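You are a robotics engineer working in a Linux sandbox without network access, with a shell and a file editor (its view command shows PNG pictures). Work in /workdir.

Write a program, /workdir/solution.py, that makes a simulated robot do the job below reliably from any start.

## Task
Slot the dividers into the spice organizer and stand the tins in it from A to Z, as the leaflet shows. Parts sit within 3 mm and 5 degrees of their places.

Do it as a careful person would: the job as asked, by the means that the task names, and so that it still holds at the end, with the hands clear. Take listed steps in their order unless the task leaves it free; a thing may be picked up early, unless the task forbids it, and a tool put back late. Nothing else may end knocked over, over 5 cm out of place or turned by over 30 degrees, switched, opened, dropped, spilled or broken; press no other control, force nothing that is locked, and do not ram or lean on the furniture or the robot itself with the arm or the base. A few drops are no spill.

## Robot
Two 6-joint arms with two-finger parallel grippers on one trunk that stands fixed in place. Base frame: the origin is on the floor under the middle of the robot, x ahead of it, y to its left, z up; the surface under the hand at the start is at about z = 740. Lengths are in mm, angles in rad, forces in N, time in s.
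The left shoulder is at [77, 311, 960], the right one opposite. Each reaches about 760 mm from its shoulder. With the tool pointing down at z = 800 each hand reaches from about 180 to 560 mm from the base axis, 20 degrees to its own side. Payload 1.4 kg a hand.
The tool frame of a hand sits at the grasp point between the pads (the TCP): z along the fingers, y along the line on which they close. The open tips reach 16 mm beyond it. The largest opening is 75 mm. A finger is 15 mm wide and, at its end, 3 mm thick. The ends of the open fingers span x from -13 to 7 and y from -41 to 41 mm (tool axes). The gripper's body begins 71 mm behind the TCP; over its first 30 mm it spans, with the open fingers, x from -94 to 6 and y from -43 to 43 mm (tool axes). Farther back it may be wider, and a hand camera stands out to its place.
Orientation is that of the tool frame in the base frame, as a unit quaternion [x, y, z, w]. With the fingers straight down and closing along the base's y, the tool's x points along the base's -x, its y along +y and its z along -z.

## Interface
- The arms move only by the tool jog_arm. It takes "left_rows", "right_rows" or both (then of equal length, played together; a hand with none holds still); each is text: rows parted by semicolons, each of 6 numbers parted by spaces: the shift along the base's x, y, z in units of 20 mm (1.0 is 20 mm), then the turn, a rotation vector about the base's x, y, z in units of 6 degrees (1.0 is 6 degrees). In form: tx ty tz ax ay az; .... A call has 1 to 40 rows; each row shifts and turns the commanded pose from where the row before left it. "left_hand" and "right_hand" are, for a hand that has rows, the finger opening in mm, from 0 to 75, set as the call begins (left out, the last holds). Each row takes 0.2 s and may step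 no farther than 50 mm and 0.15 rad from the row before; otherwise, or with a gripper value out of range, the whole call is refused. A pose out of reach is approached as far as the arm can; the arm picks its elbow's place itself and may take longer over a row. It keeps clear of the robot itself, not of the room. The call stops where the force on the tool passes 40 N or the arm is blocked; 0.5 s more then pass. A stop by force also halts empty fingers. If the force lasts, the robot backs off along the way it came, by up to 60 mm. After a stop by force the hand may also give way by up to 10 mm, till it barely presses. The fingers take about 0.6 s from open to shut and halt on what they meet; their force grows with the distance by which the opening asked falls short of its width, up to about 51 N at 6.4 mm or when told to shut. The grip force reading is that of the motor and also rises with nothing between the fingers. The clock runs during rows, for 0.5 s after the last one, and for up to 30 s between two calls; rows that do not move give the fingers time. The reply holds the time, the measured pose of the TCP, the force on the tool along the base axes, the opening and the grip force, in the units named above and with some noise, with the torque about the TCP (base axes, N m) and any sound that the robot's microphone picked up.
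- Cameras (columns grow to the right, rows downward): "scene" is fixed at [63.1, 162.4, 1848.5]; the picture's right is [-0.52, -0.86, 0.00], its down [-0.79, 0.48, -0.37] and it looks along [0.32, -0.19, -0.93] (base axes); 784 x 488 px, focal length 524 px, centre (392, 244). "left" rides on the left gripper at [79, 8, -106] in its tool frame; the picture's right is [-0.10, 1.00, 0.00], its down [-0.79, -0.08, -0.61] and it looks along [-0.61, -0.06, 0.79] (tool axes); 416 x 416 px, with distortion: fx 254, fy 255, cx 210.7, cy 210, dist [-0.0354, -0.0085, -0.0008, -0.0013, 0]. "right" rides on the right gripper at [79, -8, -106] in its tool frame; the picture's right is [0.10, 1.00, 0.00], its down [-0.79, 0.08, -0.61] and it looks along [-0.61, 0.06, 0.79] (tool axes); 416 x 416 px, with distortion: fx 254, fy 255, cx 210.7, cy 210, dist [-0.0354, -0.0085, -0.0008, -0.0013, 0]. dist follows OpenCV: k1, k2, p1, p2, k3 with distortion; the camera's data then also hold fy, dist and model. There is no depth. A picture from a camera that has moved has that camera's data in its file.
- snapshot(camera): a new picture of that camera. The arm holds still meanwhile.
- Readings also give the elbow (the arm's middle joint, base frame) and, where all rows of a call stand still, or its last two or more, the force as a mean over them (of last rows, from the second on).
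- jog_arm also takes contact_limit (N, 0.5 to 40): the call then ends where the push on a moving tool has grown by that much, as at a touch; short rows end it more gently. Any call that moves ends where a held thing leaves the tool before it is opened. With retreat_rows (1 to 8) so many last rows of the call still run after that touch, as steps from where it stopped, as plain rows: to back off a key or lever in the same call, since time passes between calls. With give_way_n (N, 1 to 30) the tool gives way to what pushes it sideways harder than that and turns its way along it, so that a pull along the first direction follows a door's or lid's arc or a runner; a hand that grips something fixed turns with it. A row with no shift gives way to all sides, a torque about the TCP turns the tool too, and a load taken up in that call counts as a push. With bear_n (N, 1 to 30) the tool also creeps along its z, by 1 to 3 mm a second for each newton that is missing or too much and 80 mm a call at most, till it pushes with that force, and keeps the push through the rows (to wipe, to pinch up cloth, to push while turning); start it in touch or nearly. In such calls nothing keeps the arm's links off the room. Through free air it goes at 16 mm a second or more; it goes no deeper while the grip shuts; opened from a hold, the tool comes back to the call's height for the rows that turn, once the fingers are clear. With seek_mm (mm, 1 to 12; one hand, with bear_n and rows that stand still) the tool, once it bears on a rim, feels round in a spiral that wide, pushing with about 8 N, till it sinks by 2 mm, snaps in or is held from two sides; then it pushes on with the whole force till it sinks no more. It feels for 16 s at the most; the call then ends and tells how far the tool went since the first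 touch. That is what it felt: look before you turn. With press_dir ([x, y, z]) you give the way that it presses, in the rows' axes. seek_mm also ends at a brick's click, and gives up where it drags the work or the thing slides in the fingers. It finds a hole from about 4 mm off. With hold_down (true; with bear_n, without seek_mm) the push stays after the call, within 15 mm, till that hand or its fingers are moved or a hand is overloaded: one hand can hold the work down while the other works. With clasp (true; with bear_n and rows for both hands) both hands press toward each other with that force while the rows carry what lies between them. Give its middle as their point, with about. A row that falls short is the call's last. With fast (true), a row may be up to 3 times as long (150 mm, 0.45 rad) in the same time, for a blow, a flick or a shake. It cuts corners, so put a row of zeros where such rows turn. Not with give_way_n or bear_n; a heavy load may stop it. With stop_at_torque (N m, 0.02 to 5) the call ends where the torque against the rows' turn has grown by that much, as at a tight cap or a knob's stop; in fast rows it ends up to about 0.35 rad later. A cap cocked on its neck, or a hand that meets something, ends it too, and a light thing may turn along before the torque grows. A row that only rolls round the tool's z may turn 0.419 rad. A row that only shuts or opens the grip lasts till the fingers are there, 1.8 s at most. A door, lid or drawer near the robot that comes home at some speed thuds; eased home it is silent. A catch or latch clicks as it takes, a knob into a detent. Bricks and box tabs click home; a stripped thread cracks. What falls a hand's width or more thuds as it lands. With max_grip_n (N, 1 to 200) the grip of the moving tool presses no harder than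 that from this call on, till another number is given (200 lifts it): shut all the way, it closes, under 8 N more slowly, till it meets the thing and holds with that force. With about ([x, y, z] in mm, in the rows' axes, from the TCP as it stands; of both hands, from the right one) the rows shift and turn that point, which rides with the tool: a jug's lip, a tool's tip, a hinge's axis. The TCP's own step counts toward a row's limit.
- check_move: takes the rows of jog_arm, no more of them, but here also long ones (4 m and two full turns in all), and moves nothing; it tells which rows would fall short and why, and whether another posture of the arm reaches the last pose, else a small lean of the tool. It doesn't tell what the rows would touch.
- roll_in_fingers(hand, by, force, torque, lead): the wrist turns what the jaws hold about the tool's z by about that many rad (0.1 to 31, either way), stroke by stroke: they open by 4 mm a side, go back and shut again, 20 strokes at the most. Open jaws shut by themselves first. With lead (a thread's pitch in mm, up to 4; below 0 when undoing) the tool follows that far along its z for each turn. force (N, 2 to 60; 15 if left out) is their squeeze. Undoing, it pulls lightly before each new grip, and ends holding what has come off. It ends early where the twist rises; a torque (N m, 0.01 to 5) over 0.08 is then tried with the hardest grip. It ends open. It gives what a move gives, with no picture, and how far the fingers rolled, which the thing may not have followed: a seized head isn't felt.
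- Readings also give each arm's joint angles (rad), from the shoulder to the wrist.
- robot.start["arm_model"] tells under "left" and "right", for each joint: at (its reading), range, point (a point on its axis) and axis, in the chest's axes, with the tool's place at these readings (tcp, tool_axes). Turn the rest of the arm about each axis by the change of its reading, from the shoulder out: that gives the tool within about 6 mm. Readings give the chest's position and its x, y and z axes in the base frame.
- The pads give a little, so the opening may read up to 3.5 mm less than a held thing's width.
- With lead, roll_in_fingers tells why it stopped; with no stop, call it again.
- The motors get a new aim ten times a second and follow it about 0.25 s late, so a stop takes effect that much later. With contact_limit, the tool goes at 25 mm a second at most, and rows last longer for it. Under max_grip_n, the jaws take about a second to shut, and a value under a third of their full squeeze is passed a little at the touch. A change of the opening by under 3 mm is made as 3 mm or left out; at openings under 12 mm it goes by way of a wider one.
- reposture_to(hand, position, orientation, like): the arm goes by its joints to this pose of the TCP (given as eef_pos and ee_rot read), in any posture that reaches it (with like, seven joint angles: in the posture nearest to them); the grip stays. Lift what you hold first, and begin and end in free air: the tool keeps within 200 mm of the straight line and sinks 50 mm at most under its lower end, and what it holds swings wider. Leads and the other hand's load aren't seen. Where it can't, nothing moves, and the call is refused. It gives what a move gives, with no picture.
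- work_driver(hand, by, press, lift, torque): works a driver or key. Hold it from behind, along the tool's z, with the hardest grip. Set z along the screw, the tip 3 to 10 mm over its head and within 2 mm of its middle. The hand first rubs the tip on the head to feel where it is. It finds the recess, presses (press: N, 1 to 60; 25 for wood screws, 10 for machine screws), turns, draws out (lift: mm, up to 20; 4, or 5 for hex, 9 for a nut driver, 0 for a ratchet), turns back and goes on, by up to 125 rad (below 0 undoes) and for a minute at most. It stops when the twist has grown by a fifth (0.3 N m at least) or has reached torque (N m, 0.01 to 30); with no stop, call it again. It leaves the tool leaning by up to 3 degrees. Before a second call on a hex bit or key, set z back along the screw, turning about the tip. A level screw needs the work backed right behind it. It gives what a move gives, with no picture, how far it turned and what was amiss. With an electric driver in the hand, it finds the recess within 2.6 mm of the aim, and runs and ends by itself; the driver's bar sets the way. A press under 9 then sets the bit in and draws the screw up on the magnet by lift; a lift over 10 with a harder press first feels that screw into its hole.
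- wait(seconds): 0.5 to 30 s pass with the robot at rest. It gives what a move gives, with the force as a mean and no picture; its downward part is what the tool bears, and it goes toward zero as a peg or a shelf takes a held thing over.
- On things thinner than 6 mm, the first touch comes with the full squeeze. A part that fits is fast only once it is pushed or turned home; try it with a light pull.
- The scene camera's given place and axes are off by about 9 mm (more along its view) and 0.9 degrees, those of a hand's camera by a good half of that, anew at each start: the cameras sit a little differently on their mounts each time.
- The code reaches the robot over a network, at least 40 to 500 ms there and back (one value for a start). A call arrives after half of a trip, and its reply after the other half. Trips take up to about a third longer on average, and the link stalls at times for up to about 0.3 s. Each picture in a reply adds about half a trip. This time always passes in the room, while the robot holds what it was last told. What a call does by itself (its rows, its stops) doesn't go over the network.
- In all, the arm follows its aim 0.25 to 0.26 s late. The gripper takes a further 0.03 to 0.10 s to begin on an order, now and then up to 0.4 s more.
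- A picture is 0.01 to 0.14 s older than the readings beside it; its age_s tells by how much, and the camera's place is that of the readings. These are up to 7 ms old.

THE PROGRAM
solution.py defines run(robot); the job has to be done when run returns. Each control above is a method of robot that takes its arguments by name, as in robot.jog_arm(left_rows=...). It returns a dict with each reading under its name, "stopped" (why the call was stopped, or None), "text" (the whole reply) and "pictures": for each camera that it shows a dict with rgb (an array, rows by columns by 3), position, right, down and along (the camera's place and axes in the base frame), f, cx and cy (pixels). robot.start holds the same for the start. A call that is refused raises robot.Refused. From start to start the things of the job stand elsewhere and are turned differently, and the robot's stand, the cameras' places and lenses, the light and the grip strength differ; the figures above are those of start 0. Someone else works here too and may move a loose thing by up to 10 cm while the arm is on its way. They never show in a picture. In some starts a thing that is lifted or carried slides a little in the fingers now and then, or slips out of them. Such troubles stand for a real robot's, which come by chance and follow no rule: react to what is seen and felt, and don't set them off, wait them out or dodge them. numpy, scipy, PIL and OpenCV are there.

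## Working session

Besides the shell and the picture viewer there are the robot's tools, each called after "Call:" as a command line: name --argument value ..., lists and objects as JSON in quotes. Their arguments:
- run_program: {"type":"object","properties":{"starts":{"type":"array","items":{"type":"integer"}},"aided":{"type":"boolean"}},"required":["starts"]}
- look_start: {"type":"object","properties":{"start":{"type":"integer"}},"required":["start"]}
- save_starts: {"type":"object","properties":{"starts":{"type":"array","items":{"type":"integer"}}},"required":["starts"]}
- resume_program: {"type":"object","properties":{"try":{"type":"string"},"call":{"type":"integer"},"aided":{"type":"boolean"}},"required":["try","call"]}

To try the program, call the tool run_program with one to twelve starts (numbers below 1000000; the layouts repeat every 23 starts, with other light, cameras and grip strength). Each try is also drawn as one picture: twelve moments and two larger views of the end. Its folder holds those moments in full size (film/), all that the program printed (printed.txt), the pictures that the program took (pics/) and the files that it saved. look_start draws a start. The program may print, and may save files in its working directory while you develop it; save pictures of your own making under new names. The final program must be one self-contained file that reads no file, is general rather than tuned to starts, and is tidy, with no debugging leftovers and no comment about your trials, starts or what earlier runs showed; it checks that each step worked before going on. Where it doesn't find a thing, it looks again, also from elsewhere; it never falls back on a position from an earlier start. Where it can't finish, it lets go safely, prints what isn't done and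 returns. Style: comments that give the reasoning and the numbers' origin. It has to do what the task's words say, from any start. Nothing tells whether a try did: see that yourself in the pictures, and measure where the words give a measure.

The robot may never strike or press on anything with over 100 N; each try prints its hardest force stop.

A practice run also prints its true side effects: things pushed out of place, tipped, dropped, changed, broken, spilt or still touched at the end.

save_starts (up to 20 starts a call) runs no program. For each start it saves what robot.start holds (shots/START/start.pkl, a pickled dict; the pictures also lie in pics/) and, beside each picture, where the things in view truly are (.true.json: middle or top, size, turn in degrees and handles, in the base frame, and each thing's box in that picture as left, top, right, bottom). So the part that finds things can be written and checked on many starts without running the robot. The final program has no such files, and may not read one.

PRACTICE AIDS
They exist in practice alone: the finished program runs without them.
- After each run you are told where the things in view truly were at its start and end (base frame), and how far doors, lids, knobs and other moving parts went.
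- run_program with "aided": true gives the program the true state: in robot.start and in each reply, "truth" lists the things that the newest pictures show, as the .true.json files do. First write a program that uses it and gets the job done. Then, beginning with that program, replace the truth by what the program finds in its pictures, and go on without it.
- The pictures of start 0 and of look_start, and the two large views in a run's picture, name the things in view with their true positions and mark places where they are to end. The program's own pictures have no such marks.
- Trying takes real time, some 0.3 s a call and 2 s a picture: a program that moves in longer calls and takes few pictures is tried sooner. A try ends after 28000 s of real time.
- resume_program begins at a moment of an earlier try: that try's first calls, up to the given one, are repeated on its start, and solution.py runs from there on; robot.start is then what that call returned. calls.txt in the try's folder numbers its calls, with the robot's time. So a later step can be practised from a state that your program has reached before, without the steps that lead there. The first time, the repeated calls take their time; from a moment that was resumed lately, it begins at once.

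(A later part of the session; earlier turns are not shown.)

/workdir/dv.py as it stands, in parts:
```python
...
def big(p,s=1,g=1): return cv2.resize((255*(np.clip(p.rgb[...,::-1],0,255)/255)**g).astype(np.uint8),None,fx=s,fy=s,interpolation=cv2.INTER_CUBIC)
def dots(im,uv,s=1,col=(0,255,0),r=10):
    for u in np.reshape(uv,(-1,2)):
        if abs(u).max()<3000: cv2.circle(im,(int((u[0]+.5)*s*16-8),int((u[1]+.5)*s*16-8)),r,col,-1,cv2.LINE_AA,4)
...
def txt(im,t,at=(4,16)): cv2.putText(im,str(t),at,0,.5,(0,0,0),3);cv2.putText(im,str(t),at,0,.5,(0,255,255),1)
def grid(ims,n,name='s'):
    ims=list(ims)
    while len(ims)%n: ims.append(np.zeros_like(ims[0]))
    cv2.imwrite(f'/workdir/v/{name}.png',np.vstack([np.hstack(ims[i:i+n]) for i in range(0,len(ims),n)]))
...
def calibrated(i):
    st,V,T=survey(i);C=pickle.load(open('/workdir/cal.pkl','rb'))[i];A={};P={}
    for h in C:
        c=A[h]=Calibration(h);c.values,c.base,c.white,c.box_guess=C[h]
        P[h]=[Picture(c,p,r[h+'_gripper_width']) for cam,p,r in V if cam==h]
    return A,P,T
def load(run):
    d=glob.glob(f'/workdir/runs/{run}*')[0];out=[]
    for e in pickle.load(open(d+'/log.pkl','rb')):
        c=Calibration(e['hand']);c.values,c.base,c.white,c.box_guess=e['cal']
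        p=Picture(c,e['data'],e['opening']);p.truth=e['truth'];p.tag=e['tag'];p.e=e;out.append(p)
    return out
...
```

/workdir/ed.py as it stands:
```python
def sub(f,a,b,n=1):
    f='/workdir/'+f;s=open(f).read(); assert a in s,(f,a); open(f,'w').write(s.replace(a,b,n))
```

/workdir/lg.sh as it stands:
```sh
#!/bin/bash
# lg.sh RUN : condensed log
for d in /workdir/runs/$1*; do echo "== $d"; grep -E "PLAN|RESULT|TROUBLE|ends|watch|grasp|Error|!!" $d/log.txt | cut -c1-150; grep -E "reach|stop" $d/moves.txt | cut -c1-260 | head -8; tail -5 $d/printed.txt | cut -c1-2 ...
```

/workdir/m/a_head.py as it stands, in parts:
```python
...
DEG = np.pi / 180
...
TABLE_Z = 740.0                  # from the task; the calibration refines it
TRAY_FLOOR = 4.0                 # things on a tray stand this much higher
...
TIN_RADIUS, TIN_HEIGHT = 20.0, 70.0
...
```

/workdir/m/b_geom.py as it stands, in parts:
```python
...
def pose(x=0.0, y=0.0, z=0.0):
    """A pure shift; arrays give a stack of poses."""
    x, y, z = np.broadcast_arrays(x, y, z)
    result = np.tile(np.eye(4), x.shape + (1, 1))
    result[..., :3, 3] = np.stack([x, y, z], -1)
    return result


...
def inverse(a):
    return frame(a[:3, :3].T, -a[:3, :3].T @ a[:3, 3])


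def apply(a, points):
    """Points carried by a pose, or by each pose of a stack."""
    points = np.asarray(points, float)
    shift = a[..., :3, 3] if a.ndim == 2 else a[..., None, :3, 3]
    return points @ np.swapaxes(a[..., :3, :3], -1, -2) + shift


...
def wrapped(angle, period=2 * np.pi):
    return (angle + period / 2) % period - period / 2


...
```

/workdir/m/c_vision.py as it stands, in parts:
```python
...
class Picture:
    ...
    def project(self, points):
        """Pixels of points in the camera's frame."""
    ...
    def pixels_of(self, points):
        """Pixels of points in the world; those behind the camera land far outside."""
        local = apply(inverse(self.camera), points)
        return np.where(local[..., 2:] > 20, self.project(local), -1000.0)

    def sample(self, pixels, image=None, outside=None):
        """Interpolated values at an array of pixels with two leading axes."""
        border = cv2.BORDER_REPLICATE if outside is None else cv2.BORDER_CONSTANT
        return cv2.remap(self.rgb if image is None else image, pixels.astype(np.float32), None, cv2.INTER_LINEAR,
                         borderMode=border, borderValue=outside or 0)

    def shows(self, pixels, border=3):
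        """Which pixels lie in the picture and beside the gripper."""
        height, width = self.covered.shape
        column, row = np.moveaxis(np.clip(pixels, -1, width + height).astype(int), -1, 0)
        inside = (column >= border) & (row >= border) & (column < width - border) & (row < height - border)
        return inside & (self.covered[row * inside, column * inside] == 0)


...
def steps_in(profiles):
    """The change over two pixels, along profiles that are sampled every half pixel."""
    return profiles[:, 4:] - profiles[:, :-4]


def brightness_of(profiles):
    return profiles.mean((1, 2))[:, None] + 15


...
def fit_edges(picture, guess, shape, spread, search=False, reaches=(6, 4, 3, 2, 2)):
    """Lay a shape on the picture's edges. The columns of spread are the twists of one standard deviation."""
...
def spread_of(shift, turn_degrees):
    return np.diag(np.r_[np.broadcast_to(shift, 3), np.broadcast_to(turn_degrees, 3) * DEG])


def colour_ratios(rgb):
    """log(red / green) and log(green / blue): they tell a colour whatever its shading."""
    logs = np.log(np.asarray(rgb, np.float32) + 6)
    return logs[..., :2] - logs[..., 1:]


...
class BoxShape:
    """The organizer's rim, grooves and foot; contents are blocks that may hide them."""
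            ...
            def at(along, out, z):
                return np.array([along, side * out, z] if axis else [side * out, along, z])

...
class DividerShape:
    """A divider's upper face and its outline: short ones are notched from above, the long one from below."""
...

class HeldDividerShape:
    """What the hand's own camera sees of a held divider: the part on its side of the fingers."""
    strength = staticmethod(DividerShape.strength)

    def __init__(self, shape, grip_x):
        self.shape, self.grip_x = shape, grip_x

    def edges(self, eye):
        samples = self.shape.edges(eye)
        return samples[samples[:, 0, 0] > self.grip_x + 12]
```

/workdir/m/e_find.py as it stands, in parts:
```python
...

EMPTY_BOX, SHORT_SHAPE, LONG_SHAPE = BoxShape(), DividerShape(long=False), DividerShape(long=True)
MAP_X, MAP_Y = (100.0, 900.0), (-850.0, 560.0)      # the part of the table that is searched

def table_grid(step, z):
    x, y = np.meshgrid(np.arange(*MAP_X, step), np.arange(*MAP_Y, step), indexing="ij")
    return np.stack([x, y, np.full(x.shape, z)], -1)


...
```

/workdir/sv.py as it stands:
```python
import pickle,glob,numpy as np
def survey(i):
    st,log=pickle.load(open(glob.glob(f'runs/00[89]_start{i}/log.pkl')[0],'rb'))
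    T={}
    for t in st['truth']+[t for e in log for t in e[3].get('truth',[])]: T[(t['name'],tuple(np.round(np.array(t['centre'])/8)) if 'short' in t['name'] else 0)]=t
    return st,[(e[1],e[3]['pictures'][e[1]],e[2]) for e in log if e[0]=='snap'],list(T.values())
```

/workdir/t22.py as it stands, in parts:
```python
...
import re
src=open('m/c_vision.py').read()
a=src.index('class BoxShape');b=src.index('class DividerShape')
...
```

```bash
cd /workdir; ./lg.sh 028
```

```text
== /workdir/runs/028_start0
PLAN short divider 0 5 0.660891561240225
  at grasp [ 0.14  1.29 -1.22 -0.22 -0.13 -0.16]
watch -81 -81 38 287
  ends [ -2.   -1.8   4.5  -1.2 -10.8  14.4] F [-1.61  0.05  0.21] held [ 2.51 28.21] -3.5
  ends [ 0.6 -0.7 -2.7  1.1 -5.3  6.7] F [ 1.82  1.34 -0.91] held [ 2.28 28.24] -3.4
  ends [ 0.1 -0.3 -5.4  0.1 -0.  -5.9] F [ 3.43  1.78 -0.03] held [ 2.01 28.02] -3.8
RESULT short divider 0 True
PLAN short divider 0 5 0.6490662922986873
  at grasp [-1.96  0.04 -0.67  0.12  0.03  0.06]
watch -81 -81 38 287
  ends [ -1.2  -2.9   4.7  -0.5 -11.5  14.6] F [ 4.56  0.71 -0.94] held [ 0.77 28.04] -3.8
  ends [ 0.7  0.1 -3.3  1.2 -4.3  6.4] F [3.27 0.8  0.18] held [ 0.51 27.8 ] -3.9
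  ends [-0.3 -0.  -8.1 -0.3  0.6 -7.7] F [ 3.03 -0.08  0.98] held [ 0.99 27.67] -3.9
RESULT short divider 0 True
PLAN short divider 0 5 0.6497496822626055
  at grasp [-1.5   0.67 -1.63  0.27  0.2  -0.28]
watch -81 -81 38 287
  ends [ -2.5  -3.8   5.5  -1.8 -12.4  15.3] F [-2.06 -0.18 -0.99] held [ 1.62 28.21] -4.0
  ends [ 0.5  0.4 -5.   1.  -4.1  4.2] F [ 3.67  0.84 -0.42] held [ 1.64 28.49] -4.2
  ends [ 0.2  0.5 -7.6  0.2  0.5 -6.9] F [3.16 0.71 0.48] held [ 1.44 28.28] -4.1
RESULT short divider 0 True
PLAN short divider 0 5 0.6602555105324465
  at grasp [-1.96  0.44 -1.56  0.16  0.08 -0.3 ]
watch -81 -81 38 287
  ends [ -1.8  -3.7   5.4  -1.  -12.8  14.6] F [-2.28 -0.35  0.21] held [ 2.08 29.31] -4.1
  ends [ 0.6 -0.5 -3.4  1.1 -5.2  5.9] F [ 0.12 -0.52 -0.3 ] held [ 1.65 29.46] -4.2
  ends [-0.7  0.2 -6.9 -0.7  0.5 -6.3] F [4.7  0.86 0.46] held [ 1.85 29.39] -4.1
RESULT short divider 0 True
PLAN short divider 0 5 0.6904713905265482
  at grasp [-0.62  0.69 -1.88 -0.1  -0.03 -0.39]
watch -81 -81 38 287
  ends [ -3.3  -4.5   7.1  -2.5 -12.6  16.8] F [-5.34 -0.49 -0.97] held [ 3.12 28.73] -4.0
  ends [-0.8  0.1 -4.1 -0.2 -4.7  6.2] F [ 0.32 -0.55  0.1 ] held [ 3.57 28.85] -3.9
  ends [ 0.7  0.3 -8.1  0.7  0.5 -8.2] F [-0.71  0.62  0.2 ] held [ 2.82 29.  ] -4.4
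RESULT short divider 0 True
PLAN long divider -22 10 3.941913735412082
  at grasp [ 1.45 -0.34  0.44  0.2  -0.21 -0.11]
watch -21 9 45 380
  ends [ -3.6  -3.    7.6  -1.7 -26.6  34.5] F [-0.04  0.41 -0.3 ] held [-14.07  30.66] -10.9
  ends [ 1.9  0.2 -5.2  2.2 -7.   7. ] F [ 0.08 -5.28 -0.13] held [-13.46  30.79] -11.2
  ends [  1.1   0.6 -10.5   1.1  -0.6  -8.2] F [ 0.04  5.26 -0.78] held [-13.5   31.09] -10.7
RESULT long divider 0 True
== /workdir/runs/028_start10
PLAN short divider 0 5 2.118970339850864
  at grasp [ 1.04 -3.3  -0.57 -0.05 -0.03  0.1 ]
watch -11 39 45 347
  ends [-2.  -1.8  5.  -1.3 -8.9 15.2] F [-0.82 -3.07 -0.5 ] held [ 2.15 27.36] -5.0
  ends [ 1.1  0.  -4.9  1.7 -5.2  5.7] F [-1.68 -3.66 -0.99] held [ 2.02 27.8 ] -4.5
  ends [ 1.  -0.2 -6.4  1.  -0.7 -6.4] F [0.47 4.89 0.29] held [ 2.43 28.04] -4.8
RESULT short divider 0 True
PLAN short divider 0 5 1.054251696423731
  at grasp [ 0.53  0.9  -0.4   0.14 -0.06 -0.08]
watch -11 39 45 347
  ends [ -2.5  -3.    4.7  -1.9 -10.7  13.9] F [ 0.32 -1.81 -1.2 ] held [ 1.63 31.99] -3.9
  ends [ 0.9 -0.1 -5.1  1.5 -4.6  5.7] F [-0.27 -2.23  0.2 ] held [ 1.25 32.52] -3.8
  ends [ 1.6  0.1 -7.1  1.6  0.  -5.6] F [ 0.43  3.25 -0.61] held [ 0.83 31.57] -3.6
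RESULT short divider 0 True
PLAN short divider 0 5 1.0147335239788382
  at grasp [-0.94 -0.13  0.47 -0.03 -0.01 -0.25]
watch -121 -141 38 307
  ends [ -2.9  -3.8   6.3  -2.3 -10.9  15.8] F [ 0.28 -2.03  0.4 ] held [ 1.64 28.42] -4.8
  ends [ 0.3 -0.2 -5.8  0.8 -5.1  4. ] F [ 0.32 -1.03 -0.7 ] held [ 1.67 28.49] -4.8
  ends [ 0.7 -0.2 -9.8  0.7 -0.5 -7.5] F [1.6  1.67 0.09] held [ 0.48 28.14] -3.8
RESULT short divider 0 True
PLAN short divider 0 5 0.9947583042663908
  at grasp [-0.97  0.59 -0.45  0.1  -0.2   0.04]
watch -121 -141 45 287
  ends [-2.5 -1.9  5.8 -1.8 -9.4 15.7] F [-1.01  0.82 -0.79] held [-0.19 27.05] -3.0
  ends [ 5.6 -0.7 -1.3  6.1 -5.4  7.3] F [ 0.67 -1.56 -0.31] held [-1.06 24.88] -2.8
RESULT short divider 0 False
  ends [ -2.2  -2.4   7.   -1.5 -10.4  16.6] F [ 0.59 -1.5   0.39] held [-4.73 20.96] -1.1
  ends [ 4.7  0.9 -2.   5.1 -3.4  6.8] F [0.72 0.57 0.2 ] held [-6.06 18.21] -0.9
  ends [ 5.2 -0.3 -0.2  5.3 -0.2 -2.7] F [ 0.91  2.09 -0.1 ] held [-10.87  12.47] -2.4
RESULT short divider 1 False
watch -121 -141 45 287
  ends [-1.6 -1.1  9.  -0.9 -9.7 17.8] F [-0.1   0.84 -0.41] held [-14.26   8.68] -2.8
  ends [ 4.8 -0.4 -1.4  5.  -4.5  3.2] F [-0.15 -1.94 -0.01] held [-13.93   5.51] -5.4
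RESULT short divider 2 False
  ends [ -2.8  -3.3   5.5  -2.2 -10.2  14.3] F [-0.96 -1.16 -1.29] held [-15.99   2.51] -6.0
  ends [ 7.1  0.6 -1.9  7.4 -4.2  5.2] F [ 0.94 -0.11 -0.4 ] held [-17.63   1.65] -6.6
RESULT short divider 3 False
watch -121 -141 45 307
  ends [-2.4 -2.5  7.7 -1.7 -9.4 17.3] F [ 0.18 -1.69 -1.  ] held [-20.09   0.94] -6.4
  ends [ 4.9  1.2 -1.5  5.3 -4.3  5.2] F [ 0.02 -1.56 -1.01] held [-20.12  -1.55] -8.0
RESULT short divider 4 False
  ends [ -2.   -4.4   8.2  -1.5 -11.1  16.8] F [-0.83 -0.87 -0.4 ] held [-24.11  -3.31] -8.5
  ends [ 3.1  0.6 -1.1  3.4 -4.2  4.9] F [-0.72 -3.27 -1.71] held [-22.82  -6.15] -10.1
RESULT short divider 5 False
TROUBLE short divider does not go in
122 r take 5  lag [-0.3  0.4 16.1] 0.4 F [0.8 0.8 1.6] w 19.4 out of reach right hand out of reach, approached as far as the arm can: row 4 (row 4: the arm would meet the robot's body; short by 7.0 mm and 0.0 rad)
284 r take 6  lag [-0.2  1.  -2.5] 0.2 F [-0.7  0.2 -1.4] w 0.0 stopped in row 7 (right hand): the held thing left the tool; the commanded pose is now the measured one stopped in row 7 (right hand): the held thing left the tool; the commanded pose is now the m
```

```bash
cd /workdir && grep -n -B6 -A3 "left the tool" runs/028_start10/moves.txt | cut -c1-420; grep -h "take" runs/028_start0/moves.txt | cut -c1-200 | head -8; cut -c1-200 runs/028_start0/moves.txt | awk -F' w ' '{print $2}' | sort | uniq -c | sort -rn | head -20
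```

```text
80-271 r let_go 7  lag [-0.4 -1.2 -2.9] 0.1 F [ 0.5  1.2 -1. ] w 14.4  
81-275 r travel 14  lag [1.5 0.7 2.2] 0.5 F [ 0.8 -0.2 -0.1] w 20.5  
82-276 r take 4  lag [-0.4  0.1 -0.3] 0.2 F [-2.8  0.6  0.8] w 20.5  
83-279 r take 5  lag [-0.5 -1.3  0.3] 0.2 F [1.1 0.9 0.3] w 20.5  
84-280 r take 0  lag [0.2 0.  0.2] 0.1 F [0.3 0.2 0.4] w 4.3  
85-282 r take 5 T lag [ 0.1  0.3 -1.1] 0.1 F [-0.4 -0.1 -1.5] w 4.3  
86:284 r take 6  lag [-0.2  1.  -2.5] 0.2 F [-0.7  0.2 -1.4] w 0.0 stopped in row 7 (right hand): the held thing left the tool; the commanded pose is now the measured one stopped in row 7 (right hand): the held thing left the tool; the commanded pose is now the measured one
87-288 r travel 14  lag [0.2 0.1 0.7] 0.2 F [-0.5 -0.5  1.6] w 0.0  
88-290 l travel 4  lag [-0.4  0.9 -1.2] 0.3 F [ 2.6 -0.6 -0.2] w 74.9  
89-292 r thread 3  lag [-1.4 -0.1 -1.3] 0.4 F [ 0.  -1.3 -0.8] w 0.0  
116 r take 4  lag [1.1 0.5 1.2] 0.4 F [0.1 0.5 2.1] w 20.1  
118 r take 5  lag [-0.8  0.6  0.4] 0.3 F [ 0.5 -0.2  1.2] w 20.1  
120 r take 0  lag [ 0.6 -0.1  0.2] 0.2 F [ 0.6  0.5 -0.2] w 4.4  
122 r take 5 T lag [ 0.   0.5 -1.5] 0.2 F [-0.1 -0.5 -2. ] w 4.4  
124 r take 6  lag [ 0.1  0.3 -2.2] 0.2 F [-0.4  1.1 -1.4] w 4.4  
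171 r take 4  lag [ 0.4 -0.2  0.8] 0.3 F [-1.   0.5  1.6] w 20.3  
173 r take 5  lag [ 0.6 -0.6 -0.1] 0.2 F [ 0.4 -0.2  0.7] w 20.3  
175 r take 0  lag [ 0.1 -0.1  0.1] 0.2 F [ 0.1 -0.2  0.5] w 4.4  
     72 4.4  
     32 75.0  
     15 20.3  
     13 14.4  
      3 20.1  
```

```bash
cd /workdir && cat > t28.py <<'E'
from dv import *
A,P,T=calibrated(int(sys.argv[1]))
print({h:len(P[h]) for h in P})
grid([big(p) for h in ('left','right') for p in P[h][:8]],4)
E
python3 t28.py 28; python3 - <<'E'
import sys;sys.path.insert(0,'/workdir')
import os;os.chdir('/workdir')
from sv import survey
st,V,T=survey(28);print([v[0] for v in V]);print(T[7])
E
```

```text
{'right': 7, 'left': 7}
['right', 'right', 'right', 'right', 'right', 'right', 'right', 'left', 'left', 'left', 'left', 'left', 'left', 'left', 'scene']
{'name': 'anise tin', 'centre': [667.0, 407.0, 775.0], 'size': [40.0, 40.0, 70.0], 'yaw': -120.0, 'tilt': 0, 'foot_top_z': [740.0, 810.0]}
```

View /workdir/v/s.png

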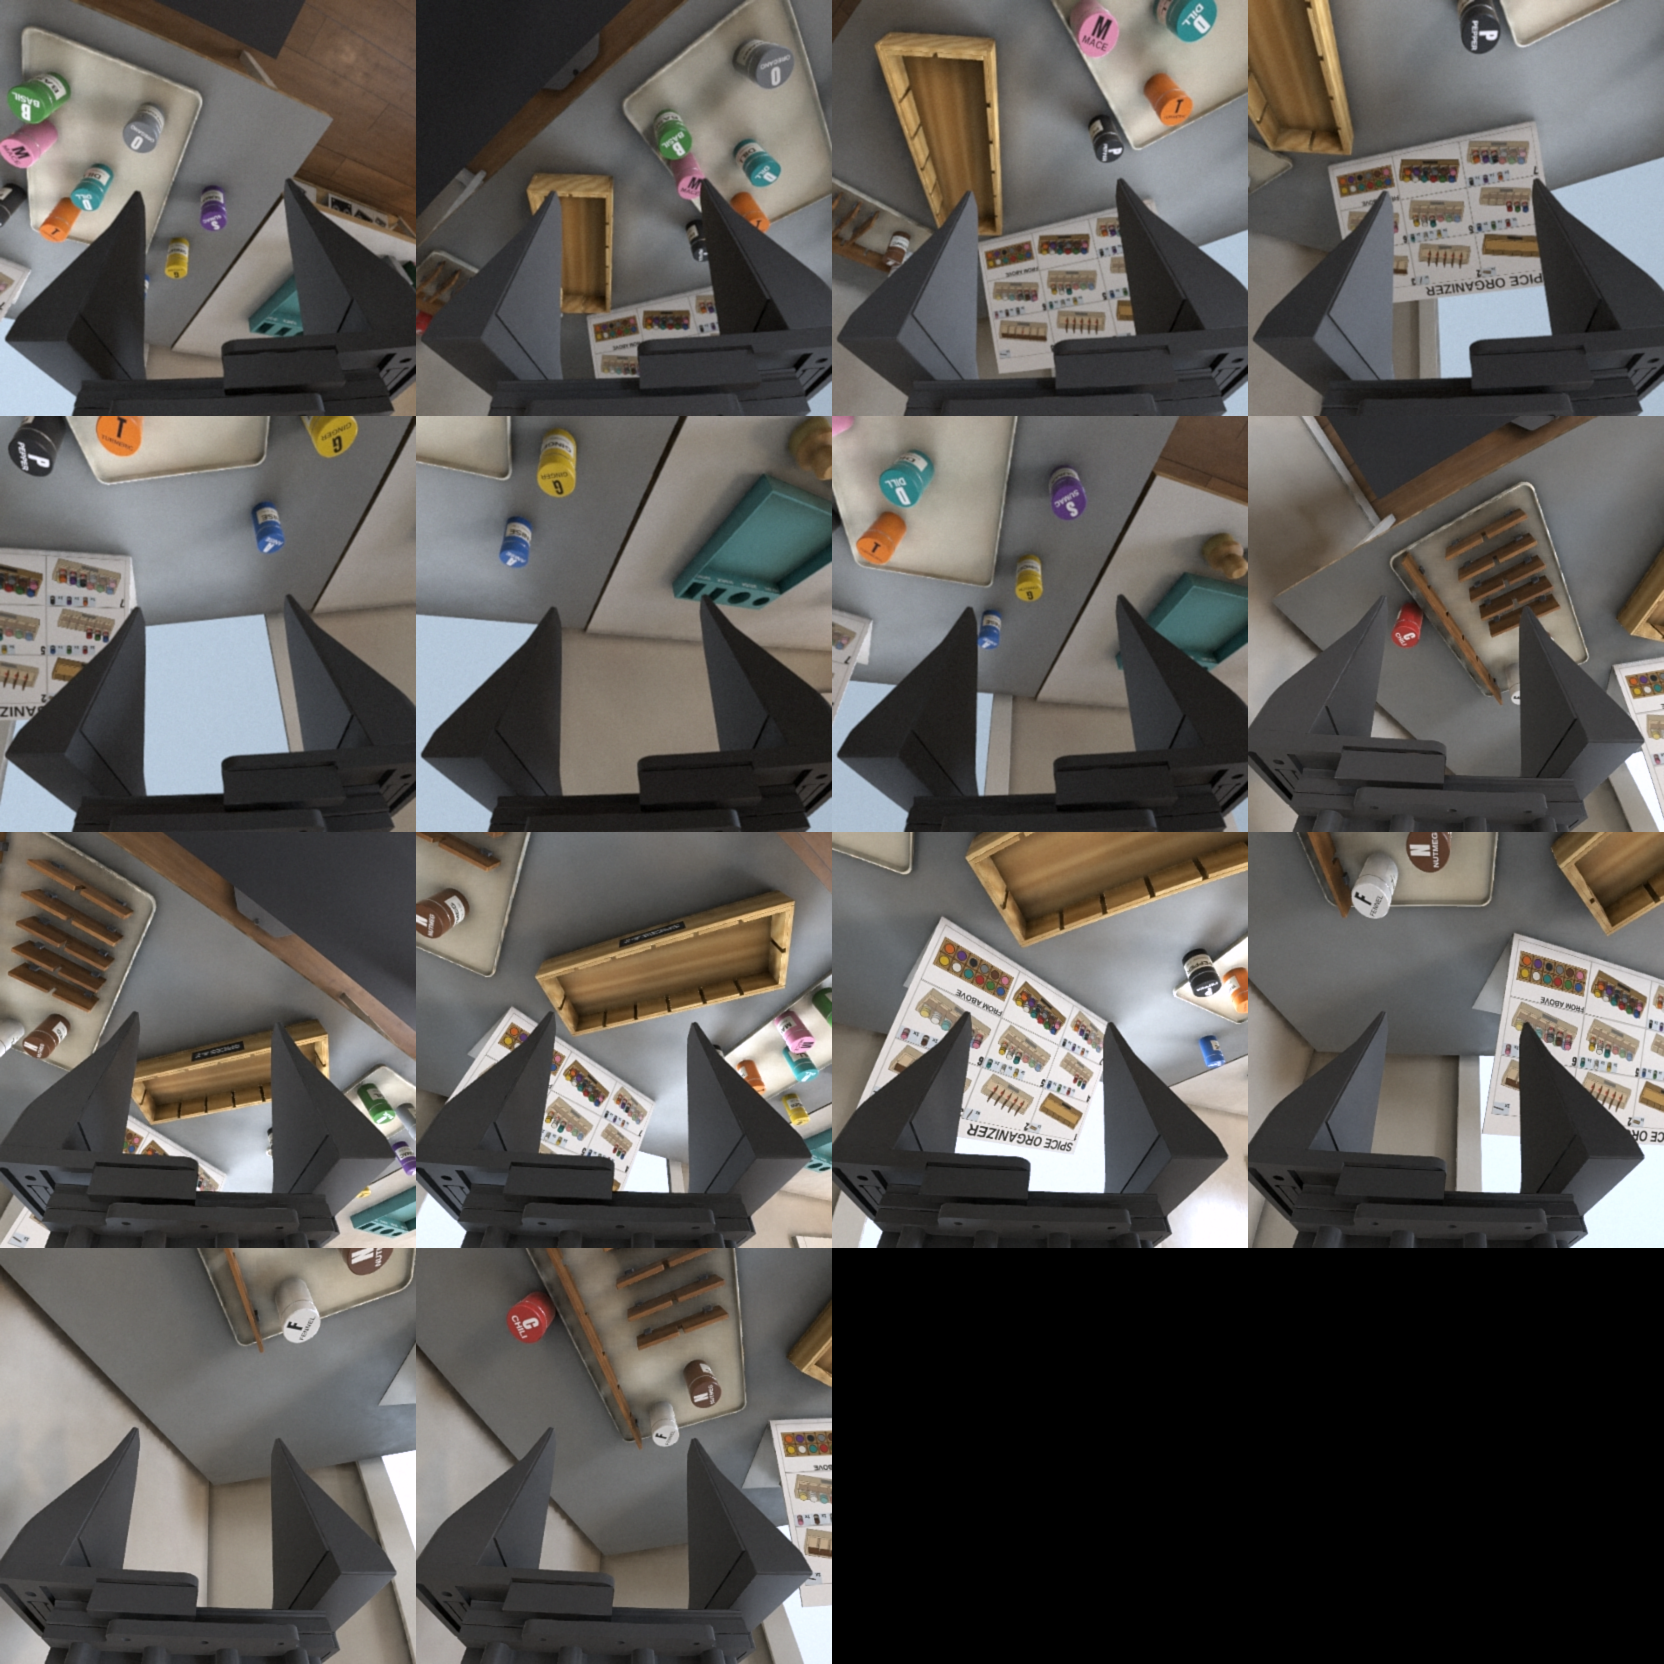

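```bash
cd /workdir && cat > t29.py <<'E'
from dv import *
ims=[]
for i in (28,31,36,40):
    A,P,T=calibrated(i);C=[]
    for h in P:
        for p in P[h]:
            for t in T:
                if 'tin' not in t['name']: continue
                c=np.array(t['centre']);u=p.pixels_of(c)
                if p.shows(u+[[0,0],[30,30],[-30,-30],[30,-30],[-30,30]]).all(): C.append((np.linalg.norm(c-p.camera[:3,3]),p,t,u))
    C.sort(key=lambda c:c[0])
    for d,p,t,u in C[:3]+[c for c in C if 'oreg' in c[2]['name']][:1]+[c for c in C if 'fenn' in c[2]['name']][:1]:
        s=3;im=big(p,s);a=np.linspace(0,2*np.pi,24);z0=t['foot_top_z'][0]
        for z in (0,70): dots(im,p.pixels_of(np.c_[t['centre'][0]+20*np.cos(a),t['centre'][1]+20*np.sin(a),np.full(24,z0+z)]),s)
        im=cv2.getRectSubPix(im,(270,270),tuple(float(v) for v in u*s));txt(im,f"{t['name']} {d:.0f}");ims.append(im)
grid(ims,5)
E
python3 t29.py
```

```text
(no output)
```

View /workdir/v/s.png

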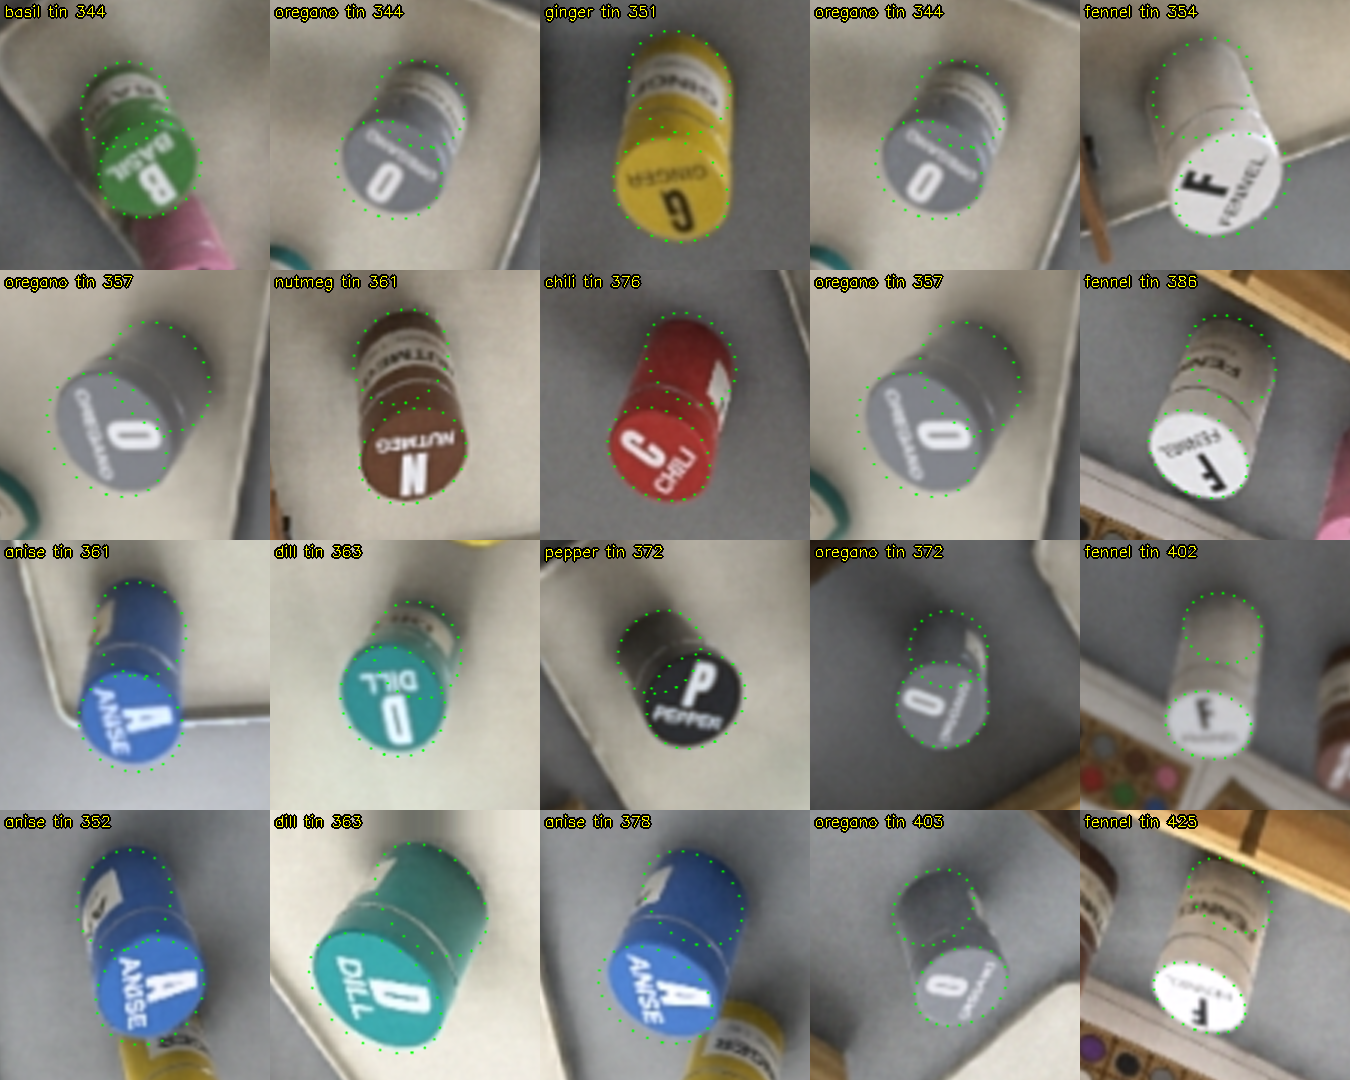

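```bash
cd /workdir && python3 - <<'E'
from ed import sub
sub('m/c_vision.py','''class HeldDividerShape:''','''def ring(radius, z, angles):
    return np.stack(np.broadcast_arrays(radius * np.cos(angles), radius * np.sin(angles), z), -1)


class TinShape:
    """A tin's lid and its outline."""
    half, height, rounding = np.full(2, TIN_RADIUS), TIN_HEIGHT, TIN_RADIUS
    RADIUS = TIN_RADIUS - 0.3            # the edges are rounded off a little
    ROUND = np.arange(0, 360, 10) * DEG

    def edges(self, eye):
        toward, angles = np.arctan2(eye[1], eye[0]), self.ROUND
        grazing = np.arccos(min(1, self.RADIUS / np.hypot(*eye[:2])))
        near = np.abs(wrapped(angles - toward)) < grazing
        samples = []
        for z, chosen, seen in ((TIN_HEIGHT, angles, eye[2] > TIN_HEIGHT), (0.0, angles[near], eye[2] > 0)):
            chosen = chosen if seen else np.setdiff1d(angles, angles[near]) if z == 0 else angles[near]
            samples.append(np.stack([ring(self.RADIUS, z, chosen), ring(1, 0, chosen + np.pi / 2), ring(-1, 0, chosen)], 1))
        for angle in (toward - grazing, toward + grazing) if grazing else ():
            samples.append([[ring(self.RADIUS, z, angle), (0, 0, 1), ring(-1, 0, angle)] for z in np.arange(4, 68, 5.0)])
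        return np.vstack(samples)

    @staticmethod
    def strength(profiles):
        """Tins come in all colours, so any change counts."""
        return np.linalg.norm(steps_in(profiles), axis=2) / brightness_of(profiles) / 0.25


class HeldDividerShape:''')
sub('m/e_find.py','EMPTY_BOX, SHORT_SHAPE, LONG_SHAPE = BoxShape(), DividerShape(long=False), DividerShape(long=True)','EMPTY_BOX, TIN_SHAPE = BoxShape(), TinShape()\nSHORT_SHAPE, LONG_SHAPE = DividerShape(long=False), DividerShape(long=True)')
E
cat > m/e_tins.py <<'E'


def edge_maps(picture, directions=8):
    """For each direction across an edge, a map of how clearly there is such an edge, from 0 to 1."""
    smooth = cv2.GaussianBlur(picture.rgb, (0, 0), 0.8)
    scale = 8 * (cv2.blur(smooth.mean(2), (7, 7)) + 15)[..., None]
    across, down = (cv2.Sobel(smooth, -1, *order) / scale for order in ((1, 0), (0, 1)))
    slopes = np.array([np.linalg.norm(np.cos(a) * across + np.sin(a) * down, axis=2)
                       for a in np.arange(directions) * np.pi / directions], np.float32)
    clear = np.clip((slopes - np.roll(slopes, directions // 2, 0) - 0.008) / 0.05, 0, 1)
    return np.array([cv2.GaussianBlur(layer, (0, 0), 0.8) for layer in clear])


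def tin_candidates(picture, most=22):
    """The places on the table at which the outline of a standing tin lies best on the picture's edges."""
    maps, eye = edge_maps(picture), picture.camera[:3, 3]
    height, width = picture.covered.shape
    grid = np.stack(np.meshgrid(np.arange(0.0, width, 2), np.arange(0.0, height, 2)), -1)
    lids = picture.on_level(grid, TABLE_Z + TRAY_FLOOR / 2 + TIN_HEIGHT)
    wanted = picture.shows(grid) & on_table(lids) & (np.linalg.norm(lids - eye, axis=-1) < 600)
    lids, scores = lids[wanted][:, None], np.zeros(wanted.shape, np.float32)
    toward = np.arctan2(*np.moveaxis(eye[:2] - lids[..., :2], -1, 0)[::-1])
    # The lid's rim, both sides, and the near half of the foot, with angles counted from the way to the eye.
    angles = np.r_[np.arange(0, 360, 24), [-87] * 3, [87] * 3, -60, -20, 20, 60] * DEG
    depths = np.r_[np.zeros(15), 15, 35, 55, 15, 35, 55, np.full(4, TIN_HEIGHT)]
    points = lids + ring(TinShape.RADIUS, -depths, toward + angles)
    upright = (depths > 0) & (depths < TIN_HEIGHT)
    pixels = picture.pixels_of(points)
    along = picture.pixels_of(points + ring(1.0 - upright, upright, toward + angles + np.pi / 2)) - pixels
    layer = np.rint(np.arctan2(along[..., 0], -along[..., 1]) * len(maps) / np.pi).astype(int) % len(maps)
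    shown = picture.shows(pixels)
    column, row = np.moveaxis(np.rint(pixels).astype(int), -1, 0) * shown
    scores[wanted] = (maps[layer, row, column] * shown).sum(1) / (shown.sum(1) + 5)
    peaks = np.argwhere((scores == maximum_filter(scores, 7)) & (scores > 0.15))
    peaks = peaks[np.argsort(-scores[tuple(peaks.T)])[:most]]
    return [pose(*at[:2], TABLE_Z + TRAY_FLOOR / 2) for at in picture.on_level(grid[tuple(peaks.T)], TABLE_Z + TRAY_FLOOR / 2 + TIN_HEIGHT)]
E
python3 - <<'E'
from ed import sub
sub('m/c_vision.py','''    def sample(self''','''    def on_level(self, pixels, z):
        """The points at this height that the pixels show; very far ones for pixels that look past that level."""
        rays = np.concatenate([(pixels - self.centre) / self.focal, np.ones_like(pixels[..., :1])], -1)
        for _ in range(3):
            rays[..., :2] += (pixels - self.project(100 * rays)) / self.focal
        rays = rays @ self.camera[:3, :3].T
        return self.camera[:3, 3] + rays * (z - self.camera[2, 3]) / np.minimum(rays[..., 2:], -0.01)

    def sample(self''')
sub('m/e_find.py','''def table_grid(''','''def on_table(points):
    x, y = points[..., 0], points[..., 1]
    return (x > MAP_X[0]) & (x < MAP_X[1]) & (y > MAP_Y[0]) & (y < MAP_Y[1])


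def table_grid(''')
E
cat > t30.py <<'E'
from dv import *
from multiprocessing import Pool
def feats(p,T):
    eye=p.camera[:3,3];toward=np.arctan2(*(eye-T[:3,3])[1::-1])
    A=np.arange(0,360,10)*DEG
    def S(pts):
        u=p.pixels_of(apply(T,pts))[None];return p.sample(u)[0],p.shows(u)[0]
    g=np.stack(np.meshgrid(np.arange(-16,17,1.6),np.arange(-16,17,1.6),[70.]),-1).reshape(-1,3);g=g[np.hypot(g[:,0],g[:,1])<16]
    return dict(disc=S(g),rim=S(ring(17.3,70,A)),out=S(ring(24,70,toward+np.pi+np.linspace(-1.3,1.3,15))),side=S(np.vstack([ring(20,z,toward+np.linspace(-1,1,9)) for z in (64,60,48)])),ground=S(np.vstack([ring(r,0,A) for r in (40,55)])))
def one(i):
    A,P,T=calibrated(i);out=[];tins=[t for t in T if 'tin' in t['name']];t0=time.time()
    for h in P:
        for k,p in enumerate(P[h]):
            for c in tin_candidates(p):
                f=fit_edges(p,inverse(p.camera)@c,TIN_SHAPE,spread_of((3,3,1.5),(0.3,0.3,0.01)),reaches=(4,2,2));F=p.camera@f.pose
                d=[np.linalg.norm(F[:2,3]-t['centre'][:2]) for t in tins];j=int(np.argmin(d))
                out.append(dict(i=i,h=h,k=k,T=F,share=f.share,sup=f.support,name=tins[j]['name'][:-4],d=d[j],dist=np.linalg.norm(F[:3,3]-p.camera[:3,3]),**feats(p,F)))
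    print(i,len(out),round(time.time()-t0,1),[t['name'] for t in tins if not any(o['d']<9 and o['name']==t['name'][:-4] for o in out)],flush=True)
    return out
if __name__=='__main__':
    R=sum(Pool(2).map(one,range(23,46)),[]);pickle.dump(R,open('cands.pkl','wb'))
E
python3 t30.py
```

```text
23 308 3.7 ['oregano tin', 'pepper tin']
26 308 3.8 []
24 308 3.7 []
27 308 3.9 []
25 308 3.6 []
28 308 3.9 []
29 308 3.6 ['ginger tin', 'pepper tin']
32 308 3.9 []
30 308 3.8 []
33 308 3.8 []
31 308 3.6 []
34 308 3.7 []
35 308 4.0 []
38 308 3.9 []
36 308 4.2 []
39 308 4.3 []
37 308 3.8 []
40 308 4.0 []
41 308 3.8 []
44 308 3.8 []
42 308 4.0 []
45 308 3.8 []
43 308 3.8 []
```

```bash
cd /workdir && cat > t31.py <<'E'
from dv import *
R=pickle.load(open('cands.pkl','rb'))
def F(o):
    d,m=o['disc'];r,rm=o['rim'];s,sm=o['side']
    if m.mean()<0.6 or rm.sum()<5: return None
    d=d[m];r=r[rm];c=np.median(np.vstack([d,r,r,r]),0);L=lambda x:np.log(x+6)
    b=L(d.mean(1))-L(c.mean())
    dev=np.linalg.norm(L(r)-L(c),axis=1)
    sd=np.linalg.norm(colour_ratios(np.median(s[sm],0))-colour_ratios(c)) if sm.sum()>3 else np.nan
    sb=L(np.median(s[sm].mean(1)))-L(c.mean()) if sm.sum()>3 else np.nan
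    return np.r_[colour_ratios(c),np.percentile(b,94),np.percentile(b,6),np.percentile(dev,60),sd,sb,o['share'],o['sup'],c.mean(),o['dist']]
names=sorted({o['name'] for o in R})
print('r1 r2 bright dark rimdev sidediff sideb share sup lum dist')
for n in names+['false']:
    X=np.array([f for o in R if ((o['d']<7 and o['name']==n) if n!='false' else o['d']>30) and (f:=F(o)) is not None])
    print(n,len(X))
    for q in (3,50,97): print('   ',np.nanpercentile(X,q,axis=0))
D=np.array([o['d'] for o in R if o['d']<12 and o['share']>0.5]);print(np.percentile(D,[50,90,99]))
for i,ns in ((23,('oregano','pepper')),(29,('ginger','pepper'))):
    print([t['centre'] for t in survey(i)[2] if t['name'][:-4] in ns])
E
python3 t31.py
```

```text
r1 r2 bright dark rimdev sidediff sideb share sup lum dist
anise 77
    [ -0.42  -0.49   0.27  -0.21   0.07   0.01  -0.83   0.37  22.29 102.99 377.04]
    [ -0.25  -0.38   0.49  -0.1    0.24   0.12  -0.48   0.49  36.39 139.69 450.53]
    [ -0.15  -0.28   0.7   -0.04   0.4    0.38  -0.17   0.64  50.23 181.32 608.84]
basil 74
    [ -0.45   0.19   0.37  -0.23   0.08   0.04  -0.87   0.3   21.95  81.54 379.11]
    [ -0.33   0.38   0.65  -0.13   0.24   0.21  -0.55   0.45  34.17 110.8  446.64]
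    [ -0.2    0.53   0.83  -0.05   0.37   0.4   -0.18   0.64  44.57 167.7  598.74]
chili 66
    [  0.49  -0.04   0.39  -0.27   0.07   0.07  -0.78   0.34  23.6   74.92 378.47]
    [  0.72   0.04   0.61  -0.11   0.23   0.27  -0.47   0.49  36.79 103.55 457.75]
    [  1.     0.09   0.81  -0.04   0.52   0.54  -0.12   0.57  45.06 133.87 617.05]
dill 80
    [ -0.88  -0.05   0.34  -0.16   0.06   0.07  -0.56   0.38  19.73 102.86 373.34]
    [ -0.61  -0.02   0.55  -0.07   0.21   0.2   -0.37   0.53  38.16 129.67 435.56]
    [ -0.37   0.     0.71  -0.02   0.4    0.55  -0.08   0.66  50.47 169.51 580.16]
fennel 81
    [ -0.03  -0.04   0.01  -0.82   0.02   0.03  -0.6    0.39  25.39 148.65 376.71]
    [  0.01  -0.     0.04  -0.46   0.05   0.08  -0.36   0.54  41.29 201.13 455.7 ]
    [  0.02   0.01   0.09  -0.26   0.13   0.17  -0.14   0.68  52.07 248.88 616.06]
ginger 53
    [  0.05   0.79   0.02  -1.02   0.09   0.05  -0.65   0.4   29.35 113.35 381.55]
    [  0.15   1.11   0.04  -0.62   0.2    0.2   -0.35   0.58  43.59 148.49 424.78]
    [  0.18   1.3    0.07  -0.36   0.33   0.6   -0.13   0.74  58.44 188.83 525.08]
mace 78
    [  0.27  -0.19   0.04  -1.13   0.05   0.04  -0.67   0.34  19.97 109.32 372.04]
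    [  0.36  -0.17   0.09  -0.68   0.12   0.1   -0.33   0.48  36.25 165.62 455.08]
    [  0.41  -0.14   0.13  -0.4    0.2    0.22   0.     0.69  50.46 200.81 618.27]
nutmeg 74
    [  0.13   0.04   0.5   -0.36   0.07   0.05  -0.77   0.31  20.98  60.43 384.54]
    [  0.25   0.15   0.83  -0.17   0.31   0.17  -0.45   0.45  33.52  85.67 456.06]
    [  0.38   0.26   1.07  -0.04   0.57   0.31  -0.14   0.59  45.79 123.61 593.97]
oregano 69
    [ -0.03  -0.07   0.26  -0.09   0.02   0.01  -0.77   0.25  16.94 115.15 373.64]
    [ -0.02  -0.04   0.42  -0.04   0.07   0.05  -0.43   0.42  31.35 148.79 435.14]
    [  0.    -0.02   0.52  -0.01   0.21   0.12  -0.17   0.61  47.25 188.11 573.97]
pepper 40
    [ -0.04  -0.07   0.57  -0.63   0.1    0.02  -0.99   0.33  21.45  49.41 382.59]
    [ -0.    -0.03   0.96  -0.29   0.38   0.1   -0.53   0.47  35.22  78.68 447.31]
    [  0.03   0.01   1.37  -0.05   0.73   0.18   0.41   0.61  47.45 114.05 587.11]
sumac 6
    [  0.18  -0.6    0.42  -0.13   0.11   0.06  -0.69   0.39  29.69 100.35 391.3 ]
    [  0.28  -0.51   0.53  -0.08   0.17   0.12  -0.56   0.44  34.45 140.1  414.42]
    [  0.35  -0.36   0.67  -0.06   0.27   0.26  -0.48   0.48  37.9  156.1  491.66]
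turmeric 4
    [  0.45   0.4    0.04  -0.33   0.18   0.03  -0.47   0.38  30.15 121.71 462.46]
    [  0.52   0.56   0.05  -0.25   0.25   0.21  -0.38   0.4   31.93 125.71 520.46]
    [  0.55   0.73   0.07  -0.1    0.27   0.39  -0.28   0.47  37.07 157.33 625.5 ]
false 5765
    [ -0.04  -0.09   0.01  -0.84   0.03   0.    -0.72   0.09   4.98  37.2  366.84]
    [  0.11   0.12   0.21  -0.27   0.37   0.1    0.03   0.2   14.81  89.53 465.35]
    [  0.44   0.61   0.8   -0.03   1.01   0.59   0.72   0.38  27.99 190.23 630.16]
[2.4  5.99 8.83]
[[566.0, 397.0, 775.0], [721.0, 281.0, 775.0]]
[[330.0, 424.0, 775.0], [573.0, 426.0, 775.0]]
```

```bash
cd /workdir && cat > t31.py <<'E'
from dv import *
R=pickle.load(open('cands.pkl','rb'))
def F(o):
    d,m=o['disc'];r,rm=o['rim'];s,sm=o['side']
    if m.mean()<0.6 or rm.sum()<5: return None
    d=d[m];d=d[np.argsort(d.mean(1))];b=d.mean(1);n=len(d)
    if np.percentile(b,95)+np.percentile(b,5)<2*np.median(b): d=d[::-1]
    c=d[n//10:n*4//10].mean(0);l=d[-n//16:].mean(0);L=lambda x:np.log(x+6)
    sd=np.linalg.norm(colour_ratios(np.median(s[sm],0))-colour_ratios(c)) if sm.sum()>3 else np.nan
    sb=L(np.median(s[sm].mean(1)))-L(c.mean()) if sm.sum()>3 else np.nan
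    plain=(L(d[n*4//10].mean())-L(d[n//20].mean()))/(L(l.mean())-L(c.mean()))
    return np.r_[colour_ratios(c),L(l.mean())-L(c.mean()),plain,sd,sb,o['share']]
for o in R:
    o['f']=f=F(o)
    if f is None: continue
    if o['d']>30 and o['share']>0.33:
        if f[0]>0.15 and f[1]<-0.3 and f[2]>0.2: o['name'],o['d']='sumac',0
        if f[0]>0.4 and f[1]>0.45 and f[2]<-0.2 and f[3]<0.15: o['name'],o['d']='turmeric',0
names=sorted({o['name'] for o in R})
print('r1 r2 letter plain sidediff sideb share')
for n in names+['false']:
    X=np.array([o['f'] for o in R if ((o['d']<7 and o['name']==n) if n!='false' else o['d']>30) and o['f'] is not None])
    print(f'{n:9s}',len(X),*[np.nanpercentile(X,q,axis=0) for q in (3,50,97)])
E
python3 t31.py; python3 t28.py 23
```

```text
r1 r2 letter plain sidediff sideb share
anise     77 [-0.47 -0.51  0.33  0.04  0.02 -0.8   0.37] [-0.38 -0.44  0.6   0.15  0.15 -0.4   0.49] [-0.21 -0.33  0.74  0.46  0.44 -0.13  0.64]
basil     74 [-0.5   0.3   0.51  0.05  0.03 -0.78  0.3 ] [-0.43  0.5   0.76  0.16  0.15 -0.45  0.45] [-0.28  0.59  0.88  0.39  0.36 -0.1   0.64]
chili     66 [ 0.61 -0.06  0.57  0.04  0.05 -0.72  0.34] [ 0.85  0.06  0.73  0.17  0.2  -0.37  0.49] [ 1.07  0.11  0.87  0.45  0.5  -0.04  0.57]
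dill      80 [-0.94 -0.05  0.42  0.03  0.08 -0.5   0.38] [-0.79 -0.02  0.63  0.07  0.31 -0.32  0.53] [-0.54 -0.    0.74  0.32  0.65 -0.05  0.66]
fennel    81 [-0.03 -0.05 -1.22  0.01  0.03 -0.63  0.39] [ 0.01 -0.01 -0.68  0.03  0.08 -0.38  0.54] [ 0.02  0.01 -0.38  0.13  0.18 -0.16  0.68]
ginger    53 [ 0.03  0.79 -1.23  0.02  0.04 -0.67  0.4 ] [ 0.15  1.15 -0.79  0.04  0.19 -0.37  0.58] [ 0.18  1.33 -0.46  0.11  0.62 -0.14  0.74]
mace      78 [ 0.27 -0.19 -1.29  0.03  0.05 -0.73  0.34] [ 0.38 -0.18 -0.84  0.12  0.1  -0.39  0.48] [ 0.43 -0.15 -0.51  0.22  0.23 -0.04  0.69]
nutmeg    74 [ 0.19  0.06  0.73  0.04  0.02 -0.71  0.31] [ 0.33  0.23  0.99  0.16  0.11 -0.3   0.45] [ 0.39  0.32  1.12  0.41  0.27 -0.05  0.59]
oregano   69 [-0.03 -0.08  0.3   0.03  0.01 -0.75  0.25] [-0.02 -0.04  0.46  0.06  0.06 -0.4   0.42] [ 0.   -0.02  0.56  0.26  0.12 -0.13  0.61]
pepper    40 [-0.06 -0.12  0.89  0.03  0.02 -0.73  0.33] [-0.01 -0.05  1.27  0.12  0.13 -0.3   0.47] [0.03 0.   1.49 0.49 0.22 0.45 0.61]
sumac     53 [ 0.17 -0.7   0.35  0.04  0.04 -0.68  0.38] [ 0.37 -0.63  0.68  0.07  0.19 -0.42  0.47] [ 0.41 -0.42  0.76  0.43  0.51  0.    0.66]
turmeric  73 [ 0.43  0.45 -0.85  0.02  0.03 -0.65  0.34] [ 0.53  0.67 -0.51  0.05  0.17 -0.39  0.52] [ 0.62  0.95 -0.26  0.14  0.41 -0.02  0.7 ]
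false     5649 [-0.15 -0.07 -1.06  0.03  0.   -0.74  0.09] [0.08 0.12 0.27 0.29 0.1  0.08 0.2 ] [0.43 0.61 1.09 0.64 0.62 0.86 0.33]
{'right': 7, 'left': 7}
```

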